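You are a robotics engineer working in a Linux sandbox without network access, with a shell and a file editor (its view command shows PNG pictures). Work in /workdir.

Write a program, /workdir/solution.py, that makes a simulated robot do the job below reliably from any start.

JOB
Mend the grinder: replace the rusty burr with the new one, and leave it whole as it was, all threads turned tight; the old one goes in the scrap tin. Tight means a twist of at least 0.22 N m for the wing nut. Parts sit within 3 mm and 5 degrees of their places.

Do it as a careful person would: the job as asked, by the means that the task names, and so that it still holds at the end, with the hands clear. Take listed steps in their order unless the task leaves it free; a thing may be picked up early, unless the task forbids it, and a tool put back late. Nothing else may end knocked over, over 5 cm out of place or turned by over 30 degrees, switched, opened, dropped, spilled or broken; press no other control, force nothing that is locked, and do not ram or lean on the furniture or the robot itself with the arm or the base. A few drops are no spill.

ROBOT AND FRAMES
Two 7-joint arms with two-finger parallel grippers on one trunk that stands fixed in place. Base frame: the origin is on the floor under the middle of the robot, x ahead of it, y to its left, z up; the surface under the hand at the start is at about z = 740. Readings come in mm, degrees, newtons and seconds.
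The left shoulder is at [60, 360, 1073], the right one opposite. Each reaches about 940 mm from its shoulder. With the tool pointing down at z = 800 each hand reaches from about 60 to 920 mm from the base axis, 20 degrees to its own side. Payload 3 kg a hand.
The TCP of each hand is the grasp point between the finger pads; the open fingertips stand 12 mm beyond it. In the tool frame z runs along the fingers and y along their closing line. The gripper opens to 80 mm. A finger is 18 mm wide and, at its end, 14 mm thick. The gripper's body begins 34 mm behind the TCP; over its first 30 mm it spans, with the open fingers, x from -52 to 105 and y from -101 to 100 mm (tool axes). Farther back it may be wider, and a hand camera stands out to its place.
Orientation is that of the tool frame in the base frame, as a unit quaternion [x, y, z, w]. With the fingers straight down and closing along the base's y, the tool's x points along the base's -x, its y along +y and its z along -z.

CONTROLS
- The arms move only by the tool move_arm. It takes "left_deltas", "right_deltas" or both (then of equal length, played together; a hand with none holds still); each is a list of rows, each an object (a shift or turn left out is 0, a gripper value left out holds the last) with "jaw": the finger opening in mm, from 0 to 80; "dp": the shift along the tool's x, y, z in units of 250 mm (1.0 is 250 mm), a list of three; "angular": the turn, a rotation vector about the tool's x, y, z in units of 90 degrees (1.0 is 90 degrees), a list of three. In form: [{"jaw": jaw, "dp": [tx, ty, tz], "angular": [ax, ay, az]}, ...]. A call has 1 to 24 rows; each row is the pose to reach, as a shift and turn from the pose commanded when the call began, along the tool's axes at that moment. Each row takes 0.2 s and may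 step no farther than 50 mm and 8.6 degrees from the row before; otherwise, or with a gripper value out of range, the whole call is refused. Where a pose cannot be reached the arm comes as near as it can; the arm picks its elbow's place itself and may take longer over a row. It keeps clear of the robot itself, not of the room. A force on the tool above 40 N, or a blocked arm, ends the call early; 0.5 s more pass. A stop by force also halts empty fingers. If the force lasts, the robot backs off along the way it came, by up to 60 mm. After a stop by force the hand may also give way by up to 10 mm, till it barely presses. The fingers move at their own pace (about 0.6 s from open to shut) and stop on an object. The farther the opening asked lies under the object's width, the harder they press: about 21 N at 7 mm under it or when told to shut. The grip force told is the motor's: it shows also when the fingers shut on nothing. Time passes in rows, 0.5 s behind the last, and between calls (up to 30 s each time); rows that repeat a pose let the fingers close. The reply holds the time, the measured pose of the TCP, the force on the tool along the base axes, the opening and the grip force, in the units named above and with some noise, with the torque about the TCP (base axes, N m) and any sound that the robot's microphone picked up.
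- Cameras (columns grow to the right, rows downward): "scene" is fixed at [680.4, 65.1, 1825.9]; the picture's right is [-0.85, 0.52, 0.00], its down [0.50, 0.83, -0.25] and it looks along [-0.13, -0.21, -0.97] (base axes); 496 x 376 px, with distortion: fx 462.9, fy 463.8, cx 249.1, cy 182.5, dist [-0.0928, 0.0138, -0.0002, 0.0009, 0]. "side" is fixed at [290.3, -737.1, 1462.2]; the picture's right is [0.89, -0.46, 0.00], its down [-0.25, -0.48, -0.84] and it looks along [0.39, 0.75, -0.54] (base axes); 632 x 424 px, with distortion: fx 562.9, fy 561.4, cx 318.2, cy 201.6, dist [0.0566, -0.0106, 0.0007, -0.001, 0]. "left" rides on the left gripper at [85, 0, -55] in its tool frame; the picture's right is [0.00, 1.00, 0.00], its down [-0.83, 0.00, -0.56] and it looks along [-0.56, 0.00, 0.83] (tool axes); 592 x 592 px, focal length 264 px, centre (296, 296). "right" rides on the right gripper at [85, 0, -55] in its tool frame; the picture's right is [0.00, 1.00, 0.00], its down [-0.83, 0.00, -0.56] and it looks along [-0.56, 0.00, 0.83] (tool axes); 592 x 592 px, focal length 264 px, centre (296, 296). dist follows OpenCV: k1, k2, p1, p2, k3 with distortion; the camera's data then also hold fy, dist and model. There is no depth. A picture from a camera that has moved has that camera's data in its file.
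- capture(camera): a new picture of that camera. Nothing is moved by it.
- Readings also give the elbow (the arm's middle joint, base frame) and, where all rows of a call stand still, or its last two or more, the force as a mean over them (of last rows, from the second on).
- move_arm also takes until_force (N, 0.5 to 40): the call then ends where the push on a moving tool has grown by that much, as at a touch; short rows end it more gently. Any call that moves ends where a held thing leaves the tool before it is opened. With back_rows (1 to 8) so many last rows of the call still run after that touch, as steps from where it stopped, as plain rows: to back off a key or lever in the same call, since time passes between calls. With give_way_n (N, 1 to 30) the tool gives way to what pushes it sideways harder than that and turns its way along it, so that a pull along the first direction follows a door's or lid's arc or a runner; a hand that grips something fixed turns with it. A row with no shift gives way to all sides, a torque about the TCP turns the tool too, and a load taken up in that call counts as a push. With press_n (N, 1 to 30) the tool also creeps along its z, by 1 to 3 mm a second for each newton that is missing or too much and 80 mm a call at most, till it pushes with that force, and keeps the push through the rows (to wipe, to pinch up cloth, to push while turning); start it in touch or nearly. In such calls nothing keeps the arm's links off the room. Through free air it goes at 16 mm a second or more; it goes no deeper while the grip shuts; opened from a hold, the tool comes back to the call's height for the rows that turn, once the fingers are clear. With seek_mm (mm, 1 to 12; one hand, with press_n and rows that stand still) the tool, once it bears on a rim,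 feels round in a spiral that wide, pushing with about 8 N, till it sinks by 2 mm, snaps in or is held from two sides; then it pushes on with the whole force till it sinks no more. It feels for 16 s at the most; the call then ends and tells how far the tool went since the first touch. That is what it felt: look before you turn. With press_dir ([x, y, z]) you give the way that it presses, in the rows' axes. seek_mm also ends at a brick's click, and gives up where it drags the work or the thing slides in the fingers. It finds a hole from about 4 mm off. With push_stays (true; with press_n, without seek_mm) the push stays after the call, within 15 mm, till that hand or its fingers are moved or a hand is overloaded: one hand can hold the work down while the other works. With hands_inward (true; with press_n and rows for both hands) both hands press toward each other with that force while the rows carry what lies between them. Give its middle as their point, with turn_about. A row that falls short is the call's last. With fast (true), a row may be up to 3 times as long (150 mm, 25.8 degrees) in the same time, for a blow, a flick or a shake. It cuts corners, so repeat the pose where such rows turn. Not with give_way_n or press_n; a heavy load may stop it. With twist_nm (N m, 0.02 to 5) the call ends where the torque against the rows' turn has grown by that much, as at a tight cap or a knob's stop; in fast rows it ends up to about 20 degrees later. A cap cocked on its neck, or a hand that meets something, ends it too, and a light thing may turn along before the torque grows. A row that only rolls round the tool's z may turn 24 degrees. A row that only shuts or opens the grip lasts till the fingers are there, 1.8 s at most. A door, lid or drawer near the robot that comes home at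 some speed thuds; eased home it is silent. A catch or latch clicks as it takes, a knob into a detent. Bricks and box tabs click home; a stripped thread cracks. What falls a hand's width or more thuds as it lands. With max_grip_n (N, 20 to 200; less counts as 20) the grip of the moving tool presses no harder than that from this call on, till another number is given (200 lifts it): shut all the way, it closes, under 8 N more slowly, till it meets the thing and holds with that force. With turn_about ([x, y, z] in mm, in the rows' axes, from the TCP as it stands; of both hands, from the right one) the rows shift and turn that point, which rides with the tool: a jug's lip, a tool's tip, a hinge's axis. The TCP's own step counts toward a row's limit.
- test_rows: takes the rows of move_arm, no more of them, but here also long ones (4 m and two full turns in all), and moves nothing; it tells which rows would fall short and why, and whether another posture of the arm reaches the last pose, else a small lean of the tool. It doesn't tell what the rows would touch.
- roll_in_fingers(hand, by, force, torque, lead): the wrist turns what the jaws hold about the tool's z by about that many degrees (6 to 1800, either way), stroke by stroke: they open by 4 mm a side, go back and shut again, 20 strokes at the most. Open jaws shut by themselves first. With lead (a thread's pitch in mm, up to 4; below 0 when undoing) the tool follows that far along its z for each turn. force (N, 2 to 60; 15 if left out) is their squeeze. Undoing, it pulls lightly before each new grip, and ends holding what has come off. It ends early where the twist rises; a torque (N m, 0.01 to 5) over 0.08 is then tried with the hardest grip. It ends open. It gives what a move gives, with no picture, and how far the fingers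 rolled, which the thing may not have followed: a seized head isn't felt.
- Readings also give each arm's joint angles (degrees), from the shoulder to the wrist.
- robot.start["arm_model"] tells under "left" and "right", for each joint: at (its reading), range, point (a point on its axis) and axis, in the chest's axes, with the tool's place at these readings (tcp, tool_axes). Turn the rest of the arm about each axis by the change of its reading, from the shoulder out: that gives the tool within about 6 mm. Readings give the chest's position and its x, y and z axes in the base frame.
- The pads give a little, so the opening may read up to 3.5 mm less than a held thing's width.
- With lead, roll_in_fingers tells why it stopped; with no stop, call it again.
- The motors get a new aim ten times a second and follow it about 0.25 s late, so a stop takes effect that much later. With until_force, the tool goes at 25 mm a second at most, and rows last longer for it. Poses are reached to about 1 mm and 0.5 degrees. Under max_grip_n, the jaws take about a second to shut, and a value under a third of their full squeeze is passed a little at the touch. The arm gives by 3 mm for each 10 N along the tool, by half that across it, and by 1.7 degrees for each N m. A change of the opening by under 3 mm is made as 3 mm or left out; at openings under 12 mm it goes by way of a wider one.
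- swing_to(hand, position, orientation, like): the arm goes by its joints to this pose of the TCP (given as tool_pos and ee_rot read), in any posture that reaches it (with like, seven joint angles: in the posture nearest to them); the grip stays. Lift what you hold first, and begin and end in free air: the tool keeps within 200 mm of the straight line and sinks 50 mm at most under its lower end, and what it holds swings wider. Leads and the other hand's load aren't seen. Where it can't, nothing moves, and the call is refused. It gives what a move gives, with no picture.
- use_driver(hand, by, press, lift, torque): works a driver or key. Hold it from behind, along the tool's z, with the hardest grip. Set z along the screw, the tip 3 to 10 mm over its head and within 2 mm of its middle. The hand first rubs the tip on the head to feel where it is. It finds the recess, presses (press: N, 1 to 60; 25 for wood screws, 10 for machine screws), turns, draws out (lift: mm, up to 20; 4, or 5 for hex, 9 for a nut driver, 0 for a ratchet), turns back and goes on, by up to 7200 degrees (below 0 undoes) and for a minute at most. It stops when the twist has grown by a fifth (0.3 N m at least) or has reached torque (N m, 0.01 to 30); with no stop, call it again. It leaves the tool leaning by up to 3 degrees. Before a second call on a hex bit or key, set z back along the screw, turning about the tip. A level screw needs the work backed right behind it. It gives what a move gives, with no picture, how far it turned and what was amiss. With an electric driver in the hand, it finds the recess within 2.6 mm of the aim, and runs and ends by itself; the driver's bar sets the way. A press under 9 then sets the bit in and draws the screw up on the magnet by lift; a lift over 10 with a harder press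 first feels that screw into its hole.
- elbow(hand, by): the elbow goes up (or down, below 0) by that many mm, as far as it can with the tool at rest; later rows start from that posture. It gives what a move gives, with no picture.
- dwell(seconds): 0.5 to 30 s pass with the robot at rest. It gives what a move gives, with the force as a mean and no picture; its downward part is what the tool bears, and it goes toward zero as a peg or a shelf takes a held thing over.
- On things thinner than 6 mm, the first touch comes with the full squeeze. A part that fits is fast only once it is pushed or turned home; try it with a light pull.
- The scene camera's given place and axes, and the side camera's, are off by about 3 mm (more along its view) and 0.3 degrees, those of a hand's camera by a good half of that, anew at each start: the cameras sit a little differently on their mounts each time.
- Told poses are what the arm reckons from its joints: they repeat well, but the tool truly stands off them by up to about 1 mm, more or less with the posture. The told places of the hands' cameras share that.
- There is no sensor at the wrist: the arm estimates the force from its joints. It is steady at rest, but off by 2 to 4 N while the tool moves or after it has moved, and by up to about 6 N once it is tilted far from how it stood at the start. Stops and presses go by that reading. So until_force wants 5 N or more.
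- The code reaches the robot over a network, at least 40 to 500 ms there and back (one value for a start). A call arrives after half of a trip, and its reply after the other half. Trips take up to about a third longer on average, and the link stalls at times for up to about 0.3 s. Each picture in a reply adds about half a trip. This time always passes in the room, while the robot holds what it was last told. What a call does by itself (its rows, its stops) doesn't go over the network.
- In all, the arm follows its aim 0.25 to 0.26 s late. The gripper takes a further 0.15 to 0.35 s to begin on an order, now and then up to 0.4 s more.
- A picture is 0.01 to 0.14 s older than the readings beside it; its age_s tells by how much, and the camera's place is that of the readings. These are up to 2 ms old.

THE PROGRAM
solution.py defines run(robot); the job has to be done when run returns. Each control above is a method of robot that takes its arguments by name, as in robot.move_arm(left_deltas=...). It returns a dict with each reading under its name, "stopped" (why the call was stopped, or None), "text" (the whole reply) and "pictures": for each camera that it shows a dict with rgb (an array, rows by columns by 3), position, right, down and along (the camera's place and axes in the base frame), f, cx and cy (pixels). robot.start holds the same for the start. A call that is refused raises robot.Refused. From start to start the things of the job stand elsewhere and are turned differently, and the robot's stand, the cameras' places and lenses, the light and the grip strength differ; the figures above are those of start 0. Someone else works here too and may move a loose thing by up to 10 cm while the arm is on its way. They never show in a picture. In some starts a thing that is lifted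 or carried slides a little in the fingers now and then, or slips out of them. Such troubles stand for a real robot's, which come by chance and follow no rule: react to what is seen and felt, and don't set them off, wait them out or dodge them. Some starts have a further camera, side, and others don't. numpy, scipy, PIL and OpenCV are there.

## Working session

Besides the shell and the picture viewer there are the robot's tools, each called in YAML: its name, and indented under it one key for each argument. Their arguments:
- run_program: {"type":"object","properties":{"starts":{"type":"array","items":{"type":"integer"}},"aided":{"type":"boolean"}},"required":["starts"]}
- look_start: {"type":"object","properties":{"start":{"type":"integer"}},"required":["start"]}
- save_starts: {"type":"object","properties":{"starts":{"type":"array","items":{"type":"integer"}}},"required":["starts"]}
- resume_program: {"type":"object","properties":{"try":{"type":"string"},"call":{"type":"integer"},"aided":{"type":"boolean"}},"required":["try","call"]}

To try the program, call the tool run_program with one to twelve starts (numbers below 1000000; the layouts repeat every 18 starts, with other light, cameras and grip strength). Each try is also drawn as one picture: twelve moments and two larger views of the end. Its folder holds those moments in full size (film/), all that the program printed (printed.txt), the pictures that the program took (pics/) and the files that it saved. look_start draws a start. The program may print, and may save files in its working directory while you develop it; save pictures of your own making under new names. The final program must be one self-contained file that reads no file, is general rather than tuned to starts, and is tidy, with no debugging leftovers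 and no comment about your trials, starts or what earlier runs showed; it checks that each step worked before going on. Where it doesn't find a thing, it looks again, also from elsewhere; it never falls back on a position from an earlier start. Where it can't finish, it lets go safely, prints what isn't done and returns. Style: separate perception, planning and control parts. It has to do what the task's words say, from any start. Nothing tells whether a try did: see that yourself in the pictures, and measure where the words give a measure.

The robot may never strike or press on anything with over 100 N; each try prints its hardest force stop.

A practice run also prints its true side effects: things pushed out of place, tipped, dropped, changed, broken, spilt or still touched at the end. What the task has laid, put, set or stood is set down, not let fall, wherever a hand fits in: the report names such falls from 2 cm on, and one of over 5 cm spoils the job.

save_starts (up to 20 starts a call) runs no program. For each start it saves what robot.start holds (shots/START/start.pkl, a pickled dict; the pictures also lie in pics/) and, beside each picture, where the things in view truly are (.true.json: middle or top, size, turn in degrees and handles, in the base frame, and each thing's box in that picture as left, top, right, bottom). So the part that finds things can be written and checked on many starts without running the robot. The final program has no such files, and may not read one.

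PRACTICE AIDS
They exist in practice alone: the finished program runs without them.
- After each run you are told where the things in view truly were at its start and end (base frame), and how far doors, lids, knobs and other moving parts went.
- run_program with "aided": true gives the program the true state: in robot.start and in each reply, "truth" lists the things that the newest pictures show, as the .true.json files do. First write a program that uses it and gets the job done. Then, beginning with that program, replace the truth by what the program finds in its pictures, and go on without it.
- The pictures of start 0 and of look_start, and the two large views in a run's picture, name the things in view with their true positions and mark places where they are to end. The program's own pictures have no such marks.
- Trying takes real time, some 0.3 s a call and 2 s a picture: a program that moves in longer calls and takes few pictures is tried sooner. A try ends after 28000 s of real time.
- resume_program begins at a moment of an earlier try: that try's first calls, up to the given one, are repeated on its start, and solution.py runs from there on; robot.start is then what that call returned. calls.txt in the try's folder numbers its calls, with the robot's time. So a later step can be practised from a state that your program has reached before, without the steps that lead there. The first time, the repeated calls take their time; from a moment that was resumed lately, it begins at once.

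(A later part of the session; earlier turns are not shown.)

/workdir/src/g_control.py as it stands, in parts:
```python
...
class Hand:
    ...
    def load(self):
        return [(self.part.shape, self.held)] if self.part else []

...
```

run_program:
  starts: [81,82,83,84,85,86,87,88,89,90,91,92]

```text
start 81: the program ran to its end; ended at 1201 s after 520 calls; force stops 0; side effects: none; picture: runs/035_start81/film.png
truly, at the start (base frame, mm): burr middle [748.0, 0.0, 746.0], turned -33.0 degrees; grinder runner middle [770.0, -140.0, 861.0], turned -90.0 degrees; grinder bell middle [770.0, -140.0, 841.0], turned -90.0 degrees; grinder crank middle [770.0, -173.0, 916.0], turned -90.0 degrees; brass bush middle [770.0, -140.0, 909.0], turned -90.0 degrees; wing nut middle [770.0, -140.0, 924.0], turned -90.0 degrees; scrap tin top [759.0, 181.0, 744.0], turned -80.0 degrees; scrap tin middle [759.0, 181.0, 752.0], turned -80.0 degrees
truly, at the end (base frame, mm): burr middle [770.0, -139.0, 811.0], turned -32.0 degrees; grinder runner middle [769.0, -139.0, 861.0], turned -90.0 degrees; grinder bell middle [770.0, -140.0, 841.0], turned -87.0 degrees; grinder crank middle [769.0, -172.0, 916.0], turned -92.0 degrees; brass bush middle [771.0, -139.0, 909.0], turned -88.0 degrees; wing nut middle [770.0, -140.0, 924.0], turned 24.0 degrees; rusty burr middle [759.0, 181.0, 750.0], turned -50.0 degrees; scrap tin top [759.0, 181.0, 744.0], turned -80.0 degrees
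Done: the new burr is fitted, the nut is tight and the rusty burr is in the tin.

start 82: the program ran to its end; ended at 1633 s after 624 calls; force stops 0; side effects: none; picture: runs/035_start82/film.png
truly, at the start (base frame, mm): burr middle [806.0, -142.0, 746.0], turned -36.0 degrees; grinder runner middle [720.0, -190.0, 861.0], turned -90.0 degrees; grinder bell middle [720.0, -190.0, 841.0], turned -90.0 degrees; grinder crank middle [720.0, -223.0, 916.0], turned -90.0 degrees; brass bush middle [720.0, -190.0, 909.0], turned -90.0 degrees; wing nut middle [720.0, -190.0, 924.0], turned -90.0 degrees; scrap tin top [755.0, 93.0, 744.0], turned -80.0 degrees
truly, at the end (base frame, mm): burr middle [720.0, -189.0, 811.0], turned 163.0 degrees; grinder runner middle [720.0, -189.0, 861.0], turned -90.0 degrees; grinder bell middle [721.0, -190.0, 841.0], turned -95.0 degrees; grinder crank middle [719.0, -222.0, 916.0], turned -91.0 degrees; brass bush middle [721.0, -190.0, 909.0], turned -92.0 degrees; wing nut middle [720.0, -190.0, 924.0], turned 10.0 degrees; rusty burr middle [754.0, 97.0, 750.0], turned -50.0 degrees; scrap tin top [755.0, 93.0, 744.0], turned -80.0 degrees; folded teal t-shirt middle [572.0, 705.0, 771.0], turned -89.0 degrees; folded teal t-shirt middle [575.0, 709.0, 750.0], turned -91.0 degrees
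take off the crank: the crank slipped
take off the runner: the runner slipped
take off the runner: the runner is not where it was
put the rusty burr in the tin: the rusty burr slipped
Done: the new burr is fitted, the nut is tight and the rusty burr is in the tin.

start 83: the program ran to its end; ended at 1409 s after 536 calls; force stops 0; side effects: none; picture: runs/035_start83/film.png
truly, at the start (base frame, mm): burr middle [611.0, -137.0, 746.0], turned -69.0 degrees; grinder runner middle [820.0, -140.0, 861.0], turned -90.0 degrees; grinder bell middle [820.0, -140.0, 841.0], turned -90.0 degrees; grinder crank middle [820.0, -173.0, 916.0], turned -90.0 degrees; brass bush middle [820.0, -140.0, 909.0], turned -90.0 degrees; wing nut middle [820.0, -140.0, 924.0], turned -90.0 degrees; scrap tin top [756.0, -2.0, 744.0], turned -169.0 degrees; scrap tin middle [756.0, -2.0, 752.0], turned -169.0 degrees
truly, at the end (base frame, mm): burr middle [820.0, -140.0, 811.0], turned -86.0 degrees; grinder runner middle [821.0, -139.0, 861.0], turned -90.0 degrees; grinder bell middle [821.0, -139.0, 841.0], turned -99.0 degrees; grinder crank middle [821.0, -172.0, 916.0], turned -90.0 degrees; brass bush middle [821.0, -139.0, 909.0], turned -91.0 degrees; wing nut middle [820.0, -140.0, 924.0], turned 15.0 degrees; rusty burr middle [755.0, -1.0, 750.0], turned -64.0 degrees; scrap tin top [756.0, -2.0, 744.0], turned -169.0 degrees; folded teal t-shirt middle [672.0, 756.0, 771.0], turned -89.0 degrees; folded teal t-shirt middle [675.0, 760.0, 750.0], turned -91.0 degrees
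fit the bush: the hand was held up on its way
screw the wing nut tight: the hand was held up on its way
Done: the new burr is fitted, the nut is tight and the rusty burr is in the tin.

start 84: the program ran to its end; ended at 1356 s after 572 calls; force stops 0; side effects: none; picture: runs/035_start84/film.png
truly, at the start (base frame, mm): burr middle [607.0, -71.0, 746.0], turned 165.0 degrees; grinder runner middle [670.0, -190.0, 861.0], turned -90.0 degrees; grinder bell middle [670.0, -190.0, 841.0], turned -90.0 degrees; grinder crank middle [670.0, -223.0, 916.0], turned -90.0 degrees; brass bush middle [670.0, -190.0, 909.0], turned -90.0 degrees; wing nut middle [670.0, -190.0, 924.0], turned -90.0 degrees; scrap tin top [775.0, 82.0, 744.0], turned -65.0 degrees
truly, at the end (base frame, mm): burr middle [670.0, -189.0, 811.0], turned 135.0 degrees; grinder runner middle [670.0, -189.0, 861.0], turned -90.0 degrees; grinder bell middle [670.0, -189.0, 841.0], turned -83.0 degrees; grinder crank middle [670.0, -222.0, 916.0], turned -91.0 degrees; brass bush middle [671.0, -190.0, 909.0], turned -46.0 degrees; wing nut middle [670.0, -190.0, 924.0], turned 22.0 degrees; rusty burr middle [776.0, 82.0, 750.0], turned -20.0 degrees; scrap tin top [775.0, 82.0, 744.0], turned -65.0 degrees; folded teal t-shirt middle [522.0, 705.0, 771.0], turned -89.0 degrees; folded teal t-shirt middle [525.0, 709.0, 750.0], turned -91.0 degrees
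fit the bell: the bell did not sit well in the fingers
fit the bush: the bush slipped
Done: the new burr is fitted, the nut is tight and the rusty burr is in the tin.

start 85: the program ran to its end; ended at 1394 s after 531 calls; force stops 0; side effects: none; picture: runs/035_start85/film.png
truly, at the start (base frame, mm): burr middle [770.0, -169.0, 746.0], turned 23.0 degrees; grinder runner middle [770.0, -40.0, 861.0], turned -90.0 degrees; grinder bell middle [770.0, -40.0, 841.0], turned -90.0 degrees; grinder crank middle [770.0, -73.0, 916.0], turned -90.0 degrees; brass bush middle [770.0, -40.0, 909.0], turned -90.0 degrees; wing nut middle [770.0, -40.0, 924.0], turned -90.0 degrees; scrap tin top [631.0, 192.0, 744.0], turned -120.0 degrees; scrap tin middle [631.0, 192.0, 752.0], turned -120.0 degrees
truly, at the end (base frame, mm): burr middle [770.0, -39.0, 811.0], turned 9.0 degrees; grinder runner middle [770.0, -40.0, 861.0], turned -90.0 degrees; grinder bell middle [770.0, -40.0, 841.0], turned -87.0 degrees; grinder crank middle [770.0, -73.0, 916.0], turned -90.0 degrees; brass bush middle [771.0, -39.0, 909.0], turned -91.0 degrees; wing nut middle [770.0, -40.0, 924.0], turned 22.0 degrees; rusty burr middle [632.0, 192.0, 750.0], turned -82.0 degrees; scrap tin top [631.0, 192.0, 744.0], turned -120.0 degrees; folded teal t-shirt middle [622.0, 855.0, 771.0], turned -89.0 degrees; folded teal t-shirt middle [625.0, 860.0, 750.0], turned -91.0 degrees
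put the rusty burr in the tin: the rusty burr slipped
fit the runner: the runner slipped
Done: the new burr is fitted, the nut is tight and the rusty burr is in the tin.

start 86: the program ran to its end; ended at 1444 s after 524 calls; force stops 0; side effects: none; picture: runs/035_start86/film.png
truly, at the start (base frame, mm): burr middle [585.0, 32.0, 746.0], turned -63.0 degrees; grinder runner middle [670.0, -140.0, 861.0], turned -90.0 degrees; grinder bell middle [670.0, -140.0, 841.0], turned -90.0 degrees; grinder crank middle [670.0, -173.0, 916.0], turned -90.0 degrees; brass bush middle [670.0, -140.0, 909.0], turned -90.0 degrees; wing nut middle [670.0, -140.0, 924.0], turned -90.0 degrees; scrap tin top [721.0, 58.0, 744.0], turned -82.0 degrees; scrap tin middle [721.0, 58.0, 752.0], turned -82.0 degrees
truly, at the end (base frame, mm): burr middle [671.0, -140.0, 811.0], turned -92.0 degrees; grinder runner middle [670.0, -139.0, 861.0], turned -90.0 degrees; grinder bell middle [670.0, -141.0, 841.0], turned -92.0 degrees; grinder crank middle [671.0, -172.0, 916.0], turned -91.0 degrees; brass bush middle [671.0, -140.0, 909.0], turned -91.0 degrees; wing nut middle [670.0, -140.0, 924.0], turned 22.0 degrees; rusty burr middle [722.0, 57.0, 750.0], turned -68.0 degrees; scrap tin top [721.0, 58.0, 744.0], turned -82.0 degrees; folded teal t-shirt middle [522.0, 755.0, 771.0], turned -89.0 degrees; folded teal t-shirt middle [525.0, 759.0, 750.0], turned -91.0 degrees
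fit the runner: the runner is not where it was
Done: the new burr is fitted, the nut is tight and the rusty burr is in the tin.

start 87: the program ran to its end; ended at 1390 s after 542 calls; force stops 0; side effects: none; picture: runs/035_start87/film.png
truly, at the start (base frame, mm): burr middle [651.0, -131.0, 746.0], turned 151.0 degrees; grinder runner middle [720.0, 10.0, 861.0], turned -90.0 degrees; grinder bell middle [720.0, 10.0, 841.0], turned -90.0 degrees; grinder crank middle [720.0, -23.0, 916.0], turned -90.0 degrees; brass bush middle [720.0, 10.0, 909.0], turned -90.0 degrees; wing nut middle [720.0, 10.0, 924.0], turned -90.0 degrees; scrap tin top [645.0, 279.0, 744.0], turned -102.0 degrees; scrap tin middle [645.0, 279.0, 752.0], turned -102.0 degrees
truly, at the end (base frame, mm): burr middle [721.0, 10.0, 811.0], turned 91.0 degrees; grinder runner middle [721.0, 10.0, 861.0], turned -90.0 degrees; grinder bell middle [720.0, 11.0, 841.0], turned -83.0 degrees; grinder crank middle [721.0, -22.0, 916.0], turned -90.0 degrees; brass bush middle [721.0, 11.0, 909.0], turned -91.0 degrees; wing nut middle [720.0, 10.0, 924.0], turned 36.0 degrees; rusty burr middle [645.0, 280.0, 750.0], turned 18.0 degrees; scrap tin top [645.0, 279.0, 744.0], turned -102.0 degrees; folded teal t-shirt middle [572.0, 905.0, 771.0], turned -89.0 degrees
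Done: the new burr is fitted, the nut is tight and the rusty burr is in the tin.

start 88: the program ran to its end; ended at 1266 s after 493 calls; force stops 0; side effects: none; picture: runs/035_start88/film.png
truly, at the start (base frame, mm): burr middle [515.0, -106.0, 746.0], turned 60.0 degrees; grinder runner middle [670.0, -240.0, 861.0], turned -90.0 degrees; grinder bell middle [670.0, -240.0, 841.0], turned -90.0 degrees; grinder crank middle [670.0, -273.0, 916.0], turned -90.0 degrees; brass bush middle [670.0, -240.0, 909.0], turned -90.0 degrees; wing nut middle [670.0, -240.0, 924.0], turned -90.0 degrees; scrap tin top [642.0, -86.0, 744.0], turned 80.0 degrees; scrap tin middle [642.0, -86.0, 752.0], turned 80.0 degrees
truly, at the end (base frame, mm): burr middle [671.0, -240.0, 811.0], turned 30.0 degrees; grinder runner middle [670.0, -239.0, 861.0], turned -90.0 degrees; grinder bell middle [671.0, -240.0, 841.0], turned -79.0 degrees; grinder crank middle [670.0, -272.0, 916.0], turned -91.0 degrees; brass bush middle [671.0, -239.0, 909.0], turned -91.0 degrees; wing nut middle [670.0, -240.0, 924.0], turned 15.0 degrees; rusty burr middle [644.0, -84.0, 750.0], turned -70.0 degrees; scrap tin top [643.0, -86.0, 744.0], turned 80.0 degrees; folded teal t-shirt middle [522.0, 655.0, 771.0], turned -89.0 degrees; folded teal t-shirt middle [525.0, 660.0, 750.0], turned -91.0 degrees
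Done: the new burr is fitted, the nut is tight and the rusty burr is in the tin.

start 89: the program ran to its end; ended at 1197 s after 525 calls; force stops 0; side effects: none; picture: runs/035_start89/film.png
truly, at the start (base frame, mm): burr middle [505.0, -163.0, 746.0], turned -54.0 degrees; grinder runner middle [670.0, -190.0, 861.0], turned -90.0 degrees; grinder bell middle [670.0, -190.0, 841.0], turned -90.0 degrees; grinder crank middle [670.0, -223.0, 916.0], turned -90.0 degrees; brass bush middle [670.0, -190.0, 909.0], turned -90.0 degrees; wing nut middle [670.0, -190.0, 924.0], turned -90.0 degrees; scrap tin top [681.0, 18.0, 744.0], turned -179.0 degrees
truly, at the end (base frame, mm): burr middle [670.0, -190.0, 811.0], turned -29.0 degrees; grinder runner middle [670.0, -189.0, 861.0], turned -91.0 degrees; grinder bell middle [671.0, -190.0, 841.0], turned -82.0 degrees; grinder crank middle [670.0, -222.0, 916.0], turned -91.0 degrees; brass bush middle [671.0, -190.0, 909.0], turned -59.0 degrees; wing nut middle [670.0, -190.0, 924.0], turned 20.0 degrees; rusty burr middle [681.0, 18.0, 750.0], turned -73.0 degrees; scrap tin top [681.0, 18.0, 744.0], turned -179.0 degrees; folded teal t-shirt middle [522.0, 705.0, 771.0], turned -89.0 degrees; folded teal t-shirt middle [525.0, 709.0, 750.0], turned -91.0 degrees
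put the rusty burr in the tin: the scrap tin is not where it was
fit the new burr: the new burr slipped
fit the bush: the bush is not where it was
Done: the new burr is fitted, the nut is tight and the rusty burr is in the tin.

start 90: the program ran to its end; ended at 1273 s after 508 calls; force stops 0; side effects: none; picture: runs/035_start90/film.png
truly, at the start (base frame, mm): burr middle [617.0, -82.0, 746.0], turned 121.0 degrees; grinder runner middle [670.0, -190.0, 861.0], turned -90.0 degrees; grinder bell middle [670.0, -190.0, 841.0], turned -90.0 degrees; grinder crank middle [670.0, -223.0, 916.0], turned -90.0 degrees; brass bush middle [670.0, -190.0, 909.0], turned -90.0 degrees; wing nut middle [670.0, -190.0, 924.0], turned -90.0 degrees; scrap tin top [597.0, 129.0, 744.0], turned -57.0 degrees; scrap tin middle [597.0, 129.0, 752.0], turned -57.0 degrees
truly, at the end (base frame, mm): burr middle [670.0, -189.0, 811.0], turned -150.0 degrees; grinder runner middle [670.0, -189.0, 861.0], turned -90.0 degrees; grinder bell middle [671.0, -190.0, 841.0], turned -99.0 degrees; grinder crank middle [670.0, -222.0, 916.0], turned -91.0 degrees; brass bush middle [671.0, -189.0, 909.0], turned -91.0 degrees; wing nut middle [670.0, -190.0, 924.0], turned -79.0 degrees; rusty burr middle [596.0, 129.0, 750.0], turned -12.0 degrees; scrap tin top [597.0, 129.0, 744.0], turned -57.0 degrees; folded teal t-shirt middle [522.0, 705.0, 771.0], turned -89.0 degrees; folded teal t-shirt middle [525.0, 710.0, 750.0], turned -91.0 degrees
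Done: the new burr is fitted, the nut is tight and the rusty burr is in the tin.

start 91: the program ran to its end; ended at 1211 s after 495 calls; force stops 0; side effects: none; picture: runs/035_start91/film.png
truly, at the start (base frame, mm): burr middle [673.0, -58.0, 746.0], turned -116.0 degrees; grinder runner middle [720.0, -190.0, 861.0], turned -90.0 degrees; grinder bell middle [720.0, -190.0, 841.0], turned -90.0 degrees; grinder crank middle [720.0, -223.0, 916.0], turned -90.0 degrees; brass bush middle [720.0, -190.0, 909.0], turned -90.0 degrees; wing nut middle [720.0, -190.0, 924.0], turned -90.0 degrees; scrap tin top [660.0, 108.0, 744.0], turned -93.0 degrees
truly, at the end (base frame, mm): burr middle [720.0, -190.0, 811.0], turned -166.0 degrees; grinder runner middle [721.0, -190.0, 861.0], turned -91.0 degrees; grinder bell middle [720.0, -191.0, 841.0], turned -100.0 degrees; grinder crank middle [720.0, -223.0, 916.0], turned -91.0 degrees; brass bush middle [721.0, -190.0, 909.0], turned -91.0 degrees; wing nut middle [720.0, -190.0, 924.0], turned 21.0 degrees; rusty burr middle [662.0, 109.0, 750.0], turned -42.0 degrees; scrap tin top [660.0, 108.0, 744.0], turned -93.0 degrees; folded teal t-shirt middle [572.0, 705.0, 771.0], turned -89.0 degrees; folded teal t-shirt middle [575.0, 709.0, 750.0], turned -91.0 degrees
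put the rusty burr in the tin: the rusty burr had shifted
Done: the new burr is fitted, the nut is tight and the rusty burr is in the tin.

start 92: the program ran to its end; ended at 1334 s after 538 calls; force stops 0; side effects: none; picture: runs/035_start92/film.png
truly, at the start (base frame, mm): burr middle [587.0, -51.0, 746.0], turned 151.0 degrees; grinder runner middle [670.0, -140.0, 861.0], turned -90.0 degrees; grinder bell middle [670.0, -140.0, 841.0], turned -90.0 degrees; grinder crank middle [670.0, -173.0, 916.0], turned -90.0 degrees; brass bush middle [670.0, -140.0, 909.0], turned -90.0 degrees; wing nut middle [670.0, -140.0, 924.0], turned -90.0 degrees; scrap tin top [721.0, 159.0, 744.0], turned -110.0 degrees
truly, at the end (base frame, mm): burr middle [670.0, -139.0, 811.0], turned 135.0 degrees; grinder runner middle [670.0, -139.0, 861.0], turned -90.0 degrees; grinder bell middle [670.0, -139.0, 841.0], turned -97.0 degrees; grinder crank middle [670.0, -172.0, 916.0], turned -90.0 degrees; brass bush middle [671.0, -139.0, 909.0], turned -92.0 degrees; wing nut middle [670.0, -140.0, 924.0], turned 19.0 degrees; rusty burr middle [721.0, 160.0, 750.0], turned -66.0 degrees; scrap tin top [721.0, 159.0, 744.0], turned -110.0 degrees; folded teal t-shirt middle [522.0, 755.0, 771.0], turned -89.0 degrees; folded teal t-shirt middle [525.0, 760.0, 750.0], turned -91.0 degrees
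Done: the new burr is fitted, the nut is tight and the rusty burr is in the tin.
```

```bash
cd /workdir && cp solution.py solution_035.py && ls runs/035_start82 | head -20 && tail -32 runs/035_start82/calls.txt | cut -c1-260
```

```text
calls.txt
film
film.png
pics
printed.txt
solution.py
593 1553.3 s move_arm
594 1554.9 s move_arm
595 1558.3 s move_arm
596 1561.2 s move_arm
597 1567.0 s move_arm
598 1569.7 s move_arm
599 1571.1 s move_arm
600 1572.5 s move_arm
601 1574.3 s move_arm
602 1575.7 s move_arm
603 1577.9 s move_arm
604 1579.3 s move_arm
605 1580.7 s move_arm
606 1582.1 s move_arm
607 1584.7 s move_arm
608 1587.0 s move_arm
609 1587.3 s capture
610 1589.0 s move_arm
611 1593.3 s move_arm
612 1593.6 s capture
613 1598.0 s move_arm
614 1598.3 s capture
615 1603.4 s move_arm
616 1609.0 s move_arm
617 1611.7 s move_arm
618 1612.0 s capture
619 1613.7 s move_arm
620 1618.1 s move_arm
621 1618.4 s capture
622 1622.8 s move_arm
623 1623.0 s capture
624 1633.1 s move_arm
```

View /workdir/runs/035_start82/film.png

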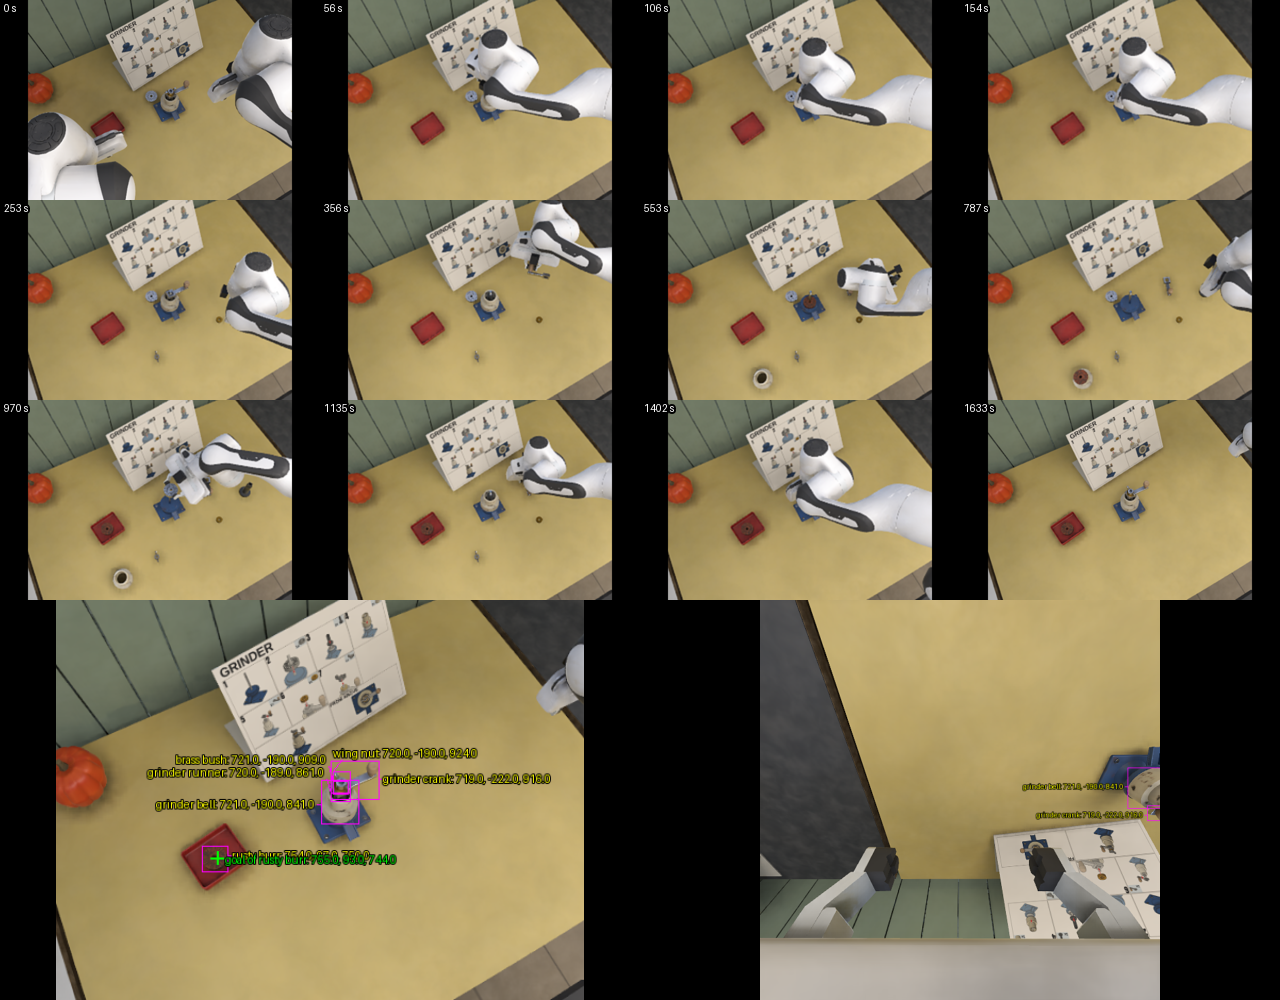

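```bash
cd /workdir && ls runs/035_start90/pics | grep png | wc -l && grep -n "LOOK\|FOLLOW bell\|HELD bell" runs/034_start72/log.txt | grep -B1 "bell" | cut -c1-80 | head -20; python3 - <<'E'
import pickle,cv2,numpy as np,glob
out=[]
for f in sorted(glob.glob('/workdir/runs/034_start72/v*.pkl')):
    d=pickle.load(open(f,'rb'))
    b=[t for t in d['truth'] if t['name']=='grinder bell']
    if b and d['part']!='bell':
        p=d['pic']; c=np.array(b[0]['centre'])-p['position']
        z=c@np.array(p['along']); 
        if z<50: continue
        u=p['cx']+p['f']*(c@np.array(p['right']))/z; v=p['cy']+p['f']*(c@np.array(p['down']))/z
        if 90<u<500 and 90<v<420: out.append((np.linalg.norm(c),f,u,v,z,d['tag']))
out.sort()
tiles=[]
for r,f,u,v,z,tag in out[:8]:
    d=pickle.load(open(f,'rb')); im=cv2.imdecode(d['pic']['png'],1)[...,::-1]
    s=int(264*62/z)
    t=cv2.getRectSubPix(np.ascontiguousarray(im),(2*s,2*s),(u,v)); tiles.append(cv2.resize(t,(320,320),interpolation=cv2.INTER_CUBIC)); print(f[-8:],round(r),tag)
cv2.imwrite('/workdir/v/bell.png',np.vstack([np.hstack(tiles[:4]),np.hstack(tiles[4:8])]))
E
```

```text
78
137:c120 297s   LOOK 16
138:c120 297s   FOLLOW bell True 0.69 [ 670.4 -190.3  800.5] y-88.3 t0.0 err [ 0
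149:c132 324s   LOOK 17
150:c132 324s   HELD bell [0.72, 0.73] [-1.  -0.2  0.1] [ 0.  -0.4  0.2] err [0.
156:c138 334s   LOOK 18
157:c138 334s   FOLLOW bell True 0.65 [ 469.8 -200.   740.4] y150.7 t0.0 err [-0
--
200:c179 434s   LOOK 23
202:c179 434s   FOLLOW bell True 0.64 [ 470.2 -200.2  740.2] y148.9 t0.0 err [ 0
--
255:c225 531s   LOOK 31
257:c225 531s   FOLLOW bell True 0.75 [ 469.9 -200.2  740.5] y148.9 t0.0 err [-0
--
342:c296 667s   LOOK 45
343:c296 667s   FOLLOW bell True 0.8 [ 470.1 -200.   740.4] y151.3 t0.0 err [ 0.
345:c298 668s   LOOK 46
346:c298 668s   FOLLOW bell True 0.72 [ 470.  -200.   740.2] y151.9 t0.0 err [0.
--
358:c310 692s   LOOK 48
360:c310 692s   HELD bell [0.74, 0.74] [ 0.6 -0.2 -0.2] [0.  0.  0.2] err [-0.  
v046.pkl 105 fetch.take.approach
v023.pkl 107 fetch.lay.look_from
v016.pkl 107 take.approach.look_from
v034.pkl 108 fetch.take.approach
v050.pkl 109 fit.release
v018.pkl 110 empty_hand.lay.release
v024.pkl 110 fetch.lay.release
v045.pkl 127 take.approach.look_from
```

View /workdir/v/bell.png

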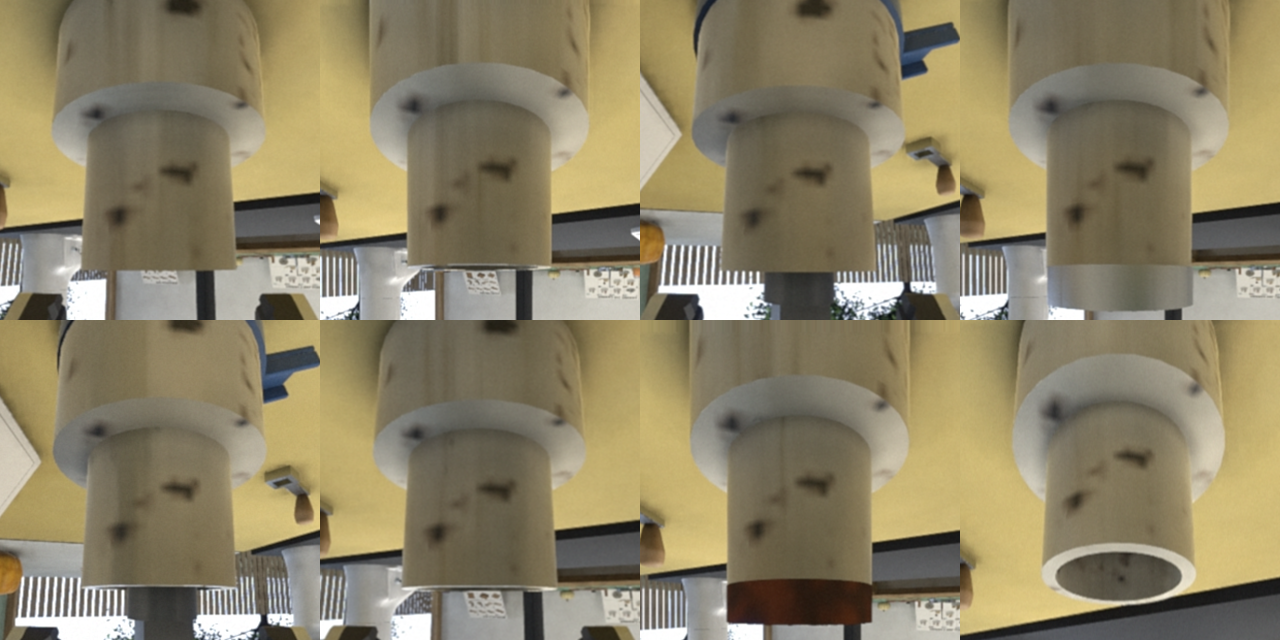

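run_program:
  starts: [93,94,95,96,97,98,99,100,101,102,103,104]

```text
start 93: the program ran to its end; ended at 1188 s after 521 calls; force stops 0; side effects: none; picture: runs/036_start93/film.png
truly, at the start (base frame, mm): burr middle [660.0, -1.0, 746.0], turned 137.0 degrees; grinder runner middle [670.0, -140.0, 861.0], turned -90.0 degrees; grinder bell middle [670.0, -140.0, 841.0], turned -90.0 degrees; grinder crank middle [670.0, -173.0, 916.0], turned -90.0 degrees; brass bush middle [670.0, -140.0, 909.0], turned -90.0 degrees; wing nut middle [670.0, -140.0, 924.0], turned -90.0 degrees; scrap tin top [669.0, 149.0, 744.0], turned -56.0 degrees
truly, at the end (base frame, mm): burr middle [669.0, -139.0, 811.0], turned 129.0 degrees; grinder runner middle [670.0, -140.0, 861.0], turned -90.0 degrees; grinder bell middle [670.0, -140.0, 841.0], turned -93.0 degrees; grinder crank middle [670.0, -173.0, 916.0], turned -90.0 degrees; brass bush middle [671.0, -139.0, 909.0], turned -91.0 degrees; wing nut middle [670.0, -140.0, 924.0], turned 21.0 degrees; rusty burr middle [669.0, 148.0, 750.0], turned -27.0 degrees; scrap tin top [669.0, 149.0, 744.0], turned -56.0 degrees; folded teal t-shirt middle [522.0, 755.0, 771.0], turned -89.0 degrees; folded teal t-shirt middle [525.0, 760.0, 750.0], turned -91.0 degrees
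Done: the new burr is fitted, the nut is tight and the rusty burr is in the tin.

start 94: the program ran to its end; ended at 1309 s after 518 calls; force stops 0; side effects: none; picture: runs/036_start94/film.png
truly, at the start (base frame, mm): burr middle [696.0, -278.0, 746.0], turned 20.0 degrees; grinder runner middle [720.0, -90.0, 861.0], turned -90.0 degrees; grinder bell middle [720.0, -90.0, 841.0], turned -90.0 degrees; grinder crank middle [720.0, -123.0, 916.0], turned -90.0 degrees; brass bush middle [720.0, -90.0, 909.0], turned -90.0 degrees; wing nut middle [720.0, -90.0, 924.0], turned -90.0 degrees; scrap tin top [600.0, 115.0, 744.0], turned 24.0 degrees
truly, at the end (base frame, mm): burr middle [720.0, -89.0, 811.0], turned 0.0 degrees; grinder runner middle [719.0, -89.0, 861.0], turned -90.0 degrees; grinder bell middle [720.0, -90.0, 841.0], turned -89.0 degrees; grinder crank middle [720.0, -122.0, 916.0], turned -90.0 degrees; brass bush middle [721.0, -89.0, 909.0], turned -92.0 degrees; wing nut middle [720.0, -90.0, 924.0], turned 20.0 degrees; rusty burr middle [599.0, 117.0, 750.0], turned -36.0 degrees; scrap tin top [600.0, 115.0, 744.0], turned 24.0 degrees
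fit the new burr: the new burr is not where it was
Done: the new burr is fitted, the nut is tight and the rusty burr is in the tin.

start 95: the program ran to its end; ended at 1306 s after 556 calls; force stops 0; side effects: none; picture: runs/036_start95/film.png
truly, at the start (base frame, mm): burr middle [787.0, -152.0, 746.0], turned 124.0 degrees; grinder runner middle [670.0, -140.0, 861.0], turned -90.0 degrees; grinder bell middle [670.0, -140.0, 841.0], turned -90.0 degrees; grinder crank middle [670.0, -173.0, 916.0], turned -90.0 degrees; brass bush middle [670.0, -140.0, 909.0], turned -90.0 degrees; wing nut middle [670.0, -140.0, 924.0], turned -90.0 degrees; scrap tin top [746.0, 172.0, 744.0], turned -128.0 degrees; scrap tin middle [746.0, 172.0, 752.0], turned -128.0 degrees
truly, at the end (base frame, mm): burr middle [670.0, -141.0, 811.0], turned 129.0 degrees; grinder runner middle [670.0, -139.0, 861.0], turned -90.0 degrees; grinder bell middle [671.0, -140.0, 841.0], turned -89.0 degrees; grinder crank middle [670.0, -172.0, 916.0], turned -90.0 degrees; brass bush middle [671.0, -140.0, 909.0], turned -125.0 degrees; wing nut middle [670.0, -140.0, 924.0], turned 27.0 degrees; rusty burr middle [746.0, 172.0, 750.0], turned 6.0 degrees; scrap tin top [746.0, 172.0, 744.0], turned -128.0 degrees; folded teal t-shirt middle [522.0, 755.0, 771.0], turned -89.0 degrees; folded teal t-shirt middle [525.0, 759.0, 750.0], turned -91.0 degrees
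fit the new burr: the new burr slipped
fit the bush: the bush slipped
screw the wing nut tight: the wing nut slipped
Done: the new burr is fitted, the nut is tight and the rusty burr is in the tin.

start 96: the program ran to its end; ended at 1242 s after 559 calls; force stops 0; side effects: none; picture: runs/036_start96/film.png
truly, at the start (base frame, mm): burr middle [532.0, -215.0, 746.0], turned 25.0 degrees; grinder runner middle [670.0, -190.0, 861.0], turned -90.0 degrees; grinder bell middle [670.0, -190.0, 841.0], turned -90.0 degrees; grinder crank middle [670.0, -223.0, 916.0], turned -90.0 degrees; brass bush middle [670.0, -190.0, 909.0], turned -90.0 degrees; wing nut middle [670.0, -190.0, 924.0], turned -90.0 degrees; scrap tin top [776.0, 107.0, 744.0], turned -89.0 degrees; scrap tin middle [776.0, 107.0, 752.0], turned -89.0 degrees
truly, at the end (base frame, mm): burr middle [670.0, -190.0, 811.0], turned 35.0 degrees; grinder runner middle [670.0, -189.0, 861.0], turned -90.0 degrees; grinder bell middle [670.0, -191.0, 841.0], turned -90.0 degrees; grinder crank middle [669.0, -222.0, 916.0], turned -91.0 degrees; brass bush middle [671.0, -190.0, 909.0], turned -91.0 degrees; wing nut middle [670.0, -190.0, 924.0], turned 19.0 degrees; rusty burr middle [775.0, 111.0, 750.0], turned -59.0 degrees; scrap tin top [776.0, 107.0, 744.0], turned -89.0 degrees; folded teal t-shirt middle [522.0, 705.0, 771.0], turned -89.0 degrees; folded teal t-shirt middle [525.0, 709.0, 750.0], turned -91.0 degrees
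fit the new burr: the hand was held up on its way
Done: the new burr is fitted, the nut is tight and the rusty burr is in the tin.

start 97: the program ran to its end; ended at 1433 s after 569 calls; force stops 0; side effects: none; picture: runs/036_start97/film.png
truly, at the start (base frame, mm): burr middle [567.0, -90.0, 746.0], turned 137.0 degrees; grinder runner middle [720.0, -190.0, 861.0], turned -90.0 degrees; grinder bell middle [720.0, -190.0, 841.0], turned -90.0 degrees; grinder crank middle [720.0, -223.0, 916.0], turned -90.0 degrees; brass bush middle [720.0, -190.0, 909.0], turned -90.0 degrees; wing nut middle [720.0, -190.0, 924.0], turned -90.0 degrees; scrap tin top [677.0, 141.0, 744.0], turned -94.0 degrees; scrap tin middle [677.0, 141.0, 752.0], turned -94.0 degrees
truly, at the end (base frame, mm): burr middle [721.0, -189.0, 811.0], turned 76.0 degrees; grinder runner middle [720.0, -190.0, 861.0], turned -91.0 degrees; grinder bell middle [719.0, -191.0, 841.0], turned 18.0 degrees; grinder crank middle [720.0, -223.0, 916.0], turned -91.0 degrees; brass bush middle [721.0, -190.0, 909.0], turned -91.0 degrees; wing nut middle [720.0, -190.0, 924.0], turned 17.0 degrees; rusty burr middle [675.0, 140.0, 750.0], turned 41.0 degrees; scrap tin top [677.0, 141.0, 744.0], turned -94.0 degrees; folded teal t-shirt middle [572.0, 705.0, 771.0], turned -89.0 degrees; folded teal t-shirt middle [575.0, 709.0, 750.0], turned -91.0 degrees
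take off the bell: the bell slipped
fit the crank: the crank slipped
fit the crank: the crank slipped
Done: the new burr is fitted, the nut is tight and the rusty burr is in the tin.

start 98: the program ran to its end; ended at 4482 s after 975 calls; force stops 0; side effects: none; picture: runs/036_start98/film.png
truly, at the start (base frame, mm): burr middle [626.0, -137.0, 746.0], turned 144.0 degrees; grinder runner middle [720.0, 10.0, 861.0], turned -90.0 degrees; grinder bell middle [720.0, 10.0, 841.0], turned -90.0 degrees; grinder crank middle [720.0, -23.0, 916.0], turned -90.0 degrees; brass bush middle [720.0, 10.0, 909.0], turned -90.0 degrees; wing nut middle [720.0, 10.0, 924.0], turned -90.0 degrees; scrap tin top [661.0, 217.0, 744.0], turned -109.0 degrees; scrap tin middle [661.0, 217.0, 752.0], turned -109.0 degrees
truly, at the end (base frame, mm): burr middle [720.0, 10.0, 811.0], turned 114.0 degrees; grinder runner middle [719.0, 10.0, 861.0], turned 90.0 degrees; grinder bell middle [721.0, 10.0, 841.0], turned -94.0 degrees; grinder crank middle [500.0, 47.0, 787.0], turned 107.0 degrees; brass bush middle [710.0, -221.0, 744.0], turned -120.0 degrees; wing nut middle [494.0, -62.0, 751.0], turned 42.0 degrees; rusty burr middle [662.0, 218.0, 750.0], turned 11.0 degrees; scrap tin top [661.0, 217.0, 744.0], turned -109.0 degrees; folded teal t-shirt middle [572.0, 905.0, 771.0], turned -89.0 degrees
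take off the bell: the bell slipped
fit the runner: the runner slipped
fit the runner: the runner is not where it was
fit the bell: the hand was held up on its way
fit the crank: the crank slipped
fit the crank: the crank is not to be found
fit the crank: the crank is not to be found
fit the crank: the crank is not to be found
fit the crank: the crank is not to be found
fit the crank: the crank is not to be found
fit the crank: the crank is not to be found
fit the crank: the crank is not to be found
fit the crank: the crank is not to be found
Stopped: no hand can get at the crank. Not done: fit the crank; fit the bush; screw the wing nut tight; check the work.

start 99: the program ran to its end; ended at 1429 s after 525 calls; force stops 0; side effects: none; picture: runs/036_start99/film.png
truly, at the start (base frame, mm): burr middle [748.0, 0.0, 746.0], turned -33.0 degrees; grinder runner middle [770.0, -140.0, 861.0], turned -90.0 degrees; grinder bell middle [770.0, -140.0, 841.0], turned -90.0 degrees; grinder crank middle [770.0, -173.0, 916.0], turned -90.0 degrees; brass bush middle [770.0, -140.0, 909.0], turned -90.0 degrees; wing nut middle [770.0, -140.0, 924.0], turned -90.0 degrees; scrap tin top [759.0, 181.0, 744.0], turned -80.0 degrees; scrap tin middle [759.0, 181.0, 752.0], turned -80.0 degrees
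truly, at the end (base frame, mm): burr middle [770.0, -139.0, 811.0], turned -148.0 degrees; grinder runner middle [770.0, -139.0, 861.0], turned -90.0 degrees; grinder bell middle [770.0, -140.0, 841.0], turned -91.0 degrees; grinder crank middle [770.0, -172.0, 916.0], turned -90.0 degrees; brass bush middle [771.0, -139.0, 909.0], turned -91.0 degrees; wing nut middle [770.0, -140.0, 924.0], turned 24.0 degrees; rusty burr middle [760.0, 181.0, 750.0], turned -50.0 degrees; scrap tin top [759.0, 181.0, 744.0], turned -80.0 degrees; folded teal t-shirt middle [622.0, 755.0, 771.0], turned -89.0 degrees; folded teal t-shirt middle [625.0, 760.0, 750.0], turned -91.0 degrees
fit the new burr: the new burr is not where it was
Done: the new burr is fitted, the nut is tight and the rusty burr is in the tin.

start 100: the program ran to its end; ended at 1402 s after 611 calls; force stops 0; side effects: none; picture: runs/036_start100/film.png
truly, at the start (base frame, mm): burr middle [806.0, -142.0, 746.0], turned -36.0 degrees; grinder runner middle [720.0, -190.0, 861.0], turned -90.0 degrees; grinder bell middle [720.0, -190.0, 841.0], turned -90.0 degrees; grinder crank middle [720.0, -223.0, 916.0], turned -90.0 degrees; brass bush middle [720.0, -190.0, 909.0], turned -90.0 degrees; wing nut middle [720.0, -190.0, 924.0], turned -90.0 degrees; scrap tin top [755.0, 93.0, 744.0], turned -80.0 degrees
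truly, at the end (base frame, mm): burr middle [720.0, -189.0, 811.0], turned 5.0 degrees; grinder runner middle [720.0, -190.0, 861.0], turned -90.0 degrees; grinder bell middle [721.0, -190.0, 841.0], turned -78.0 degrees; grinder crank middle [750.0, -399.0, 764.0], turned 30.0 degrees; brass bush middle [548.0, -38.0, 744.0], turned -105.0 degrees; wing nut middle [568.0, -359.0, 751.0], turned 138.0 degrees; rusty burr middle [754.0, 93.0, 750.0], turned -53.0 degrees; scrap tin top [755.0, 93.0, 744.0], turned -80.0 degrees; folded teal t-shirt middle [572.0, 705.0, 771.0], turned -89.0 degrees; folded teal t-shirt middle [575.0, 709.0, 750.0], turned -91.0 degrees
take off the bell: the bell slipped
fit the bell: the bell is not down on its seat
fit the bell: the bell is not down on its seat
fit the bell: the bell is not down on its seat
fit the bell: the bell is not down on its seat
fit the bell: the bell is not down on its seat
fit the bell: the bell is not down on its seat
fit the bell: the bell is not down on its seat
fit the bell: the bell is not down on its seat
fit the bell: the bell is not down on its seat
fit the bell: the bell is not down on its seat
Stopped: could not fit the bell. Not done: fit the bell; fit the crank; fit the bush; screw the wing nut tight; check the work.

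start 101: the program ran to its end; ended at 1237 s after 504 calls; force stops 0; side effects: none; picture: runs/036_start101/film.png
truly, at the start (base frame, mm): burr middle [611.0, -138.0, 746.0], turned -69.0 degrees; grinder runner middle [820.0, -140.0, 861.0], turned -90.0 degrees; grinder bell middle [820.0, -140.0, 841.0], turned -90.0 degrees; grinder crank middle [820.0, -173.0, 916.0], turned -90.0 degrees; brass bush middle [820.0, -140.0, 909.0], turned -90.0 degrees; wing nut middle [820.0, -140.0, 924.0], turned -90.0 degrees; scrap tin top [756.0, -2.0, 744.0], turned -169.0 degrees; scrap tin middle [756.0, -2.0, 752.0], turned -169.0 degrees
truly, at the end (base frame, mm): burr middle [821.0, -140.0, 811.0], turned -84.0 degrees; grinder runner middle [819.0, -139.0, 861.0], turned -90.0 degrees; grinder bell middle [820.0, -140.0, 841.0], turned -93.0 degrees; grinder crank middle [820.0, -172.0, 916.0], turned -90.0 degrees; brass bush middle [821.0, -140.0, 909.0], turned -99.0 degrees; wing nut middle [820.0, -140.0, 924.0], turned 20.0 degrees; rusty burr middle [758.0, 0.0, 750.0], turned -49.0 degrees; scrap tin top [756.0, -2.0, 744.0], turned -169.0 degrees; folded teal t-shirt middle [672.0, 755.0, 771.0], turned -89.0 degrees; folded teal t-shirt middle [675.0, 759.0, 750.0], turned -91.0 degrees
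Done: the new burr is fitted, the nut is tight and the rusty burr is in the tin.

start 102: the program ran to its end; ended at 1303 s after 571 calls; force stops 0; side effects: none; picture: runs/036_start102/film.png
truly, at the start (base frame, mm): burr middle [607.0, -71.0, 746.0], turned 165.0 degrees; grinder runner middle [670.0, -190.0, 861.0], turned -90.0 degrees; grinder bell middle [670.0, -190.0, 841.0], turned -90.0 degrees; grinder crank middle [670.0, -223.0, 916.0], turned -90.0 degrees; brass bush middle [670.0, -190.0, 909.0], turned -90.0 degrees; wing nut middle [670.0, -190.0, 924.0], turned -90.0 degrees; scrap tin top [775.0, 82.0, 744.0], turned -65.0 degrees
truly, at the end (base frame, mm): burr middle [670.0, -189.0, 811.0], turned 120.0 degrees; grinder runner middle [670.0, -189.0, 861.0], turned -90.0 degrees; grinder bell middle [670.0, -190.0, 841.0], turned -47.0 degrees; grinder crank middle [670.0, -222.0, 916.0], turned -91.0 degrees; brass bush middle [671.0, -190.0, 909.0], turned -93.0 degrees; wing nut middle [670.0, -190.0, 924.0], turned 18.0 degrees; rusty burr middle [777.0, 83.0, 750.0], turned -94.0 degrees; scrap tin top [775.0, 82.0, 744.0], turned -65.0 degrees; folded teal t-shirt middle [522.0, 705.0, 771.0], turned -89.0 degrees; folded teal t-shirt middle [525.0, 709.0, 750.0], turned -91.0 degrees
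put the rusty burr in the tin: there is no room for the hand with the rusty burr as it is held
put the rusty burr in the tin: the hand was held up on its way
put the rusty burr in the tin: the hand was held up on its way
put the rusty burr in the tin: there is no room for the hand with the rusty burr as it is held
screw the wing nut tight: the wing nut slipped
Done: the new burr is fitted, the nut is tight and the rusty burr is in the tin.

start 103: the program ran to its end; ended at 1339 s after 510 calls; force stops 0; side effects: none; picture: runs/036_start103/film.png
truly, at the start (base frame, mm): burr middle [769.0, -170.0, 746.0], turned 23.0 degrees; grinder runner middle [770.0, -40.0, 861.0], turned -90.0 degrees; grinder bell middle [770.0, -40.0, 841.0], turned -90.0 degrees; grinder crank middle [770.0, -73.0, 916.0], turned -90.0 degrees; brass bush middle [770.0, -40.0, 909.0], turned -90.0 degrees; wing nut middle [770.0, -40.0, 924.0], turned -90.0 degrees; scrap tin top [632.0, 192.0, 744.0], turned -120.0 degrees; scrap tin middle [632.0, 192.0, 752.0], turned -120.0 degrees
truly, at the end (base frame, mm): burr middle [770.0, -39.0, 811.0], turned -4.0 degrees; grinder runner middle [770.0, -40.0, 861.0], turned -92.0 degrees; grinder bell middle [770.0, -40.0, 841.0], turned -99.0 degrees; grinder crank middle [769.0, -73.0, 916.0], turned -92.0 degrees; brass bush middle [771.0, -40.0, 909.0], turned -91.0 degrees; wing nut middle [770.0, -40.0, 924.0], turned 20.0 degrees; rusty burr middle [633.0, 192.0, 750.0], turned -48.0 degrees; scrap tin top [632.0, 192.0, 744.0], turned -120.0 degrees; folded teal t-shirt middle [622.0, 855.0, 771.0], turned -89.0 degrees; folded teal t-shirt middle [625.0, 859.0, 750.0], turned -91.0 degrees
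take off the bell: the bell met something on its way down
Done: the new burr is fitted, the nut is tight and the rusty burr is in the tin.

start 104: the program ran to its end; ended at 1416 s after 549 calls; force stops 0; side effects: none; picture: runs/036_start104/film.png
truly, at the start (base frame, mm): burr middle [585.0, 32.0, 746.0], turned -63.0 degrees; grinder runner middle [670.0, -140.0, 861.0], turned -90.0 degrees; grinder bell middle [670.0, -140.0, 841.0], turned -90.0 degrees; grinder crank middle [670.0, -173.0, 916.0], turned -90.0 degrees; brass bush middle [670.0, -140.0, 909.0], turned -90.0 degrees; wing nut middle [670.0, -140.0, 924.0], turned -90.0 degrees; scrap tin top [721.0, 58.0, 744.0], turned -82.0 degrees
truly, at the end (base frame, mm): burr middle [671.0, -140.0, 811.0], turned -106.0 degrees; grinder runner middle [671.0, -140.0, 861.0], turned -90.0 degrees; grinder bell middle [671.0, -139.0, 841.0], turned -111.0 degrees; grinder crank middle [671.0, -173.0, 916.0], turned -91.0 degrees; brass bush middle [671.0, -140.0, 909.0], turned -92.0 degrees; wing nut middle [670.0, -140.0, 924.0], turned -162.0 degrees; rusty burr middle [721.0, 58.0, 750.0], turned -38.0 degrees; scrap tin top [721.0, 58.0, 744.0], turned -82.0 degrees; folded teal t-shirt middle [522.0, 755.0, 771.0], turned -89.0 degrees; folded teal t-shirt middle [525.0, 759.0, 750.0], turned -91.0 degrees
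screw the wing nut tight: the wing nut slipped
Done: the new burr is fitted, the nut is tight and the rusty burr is in the tin.
```

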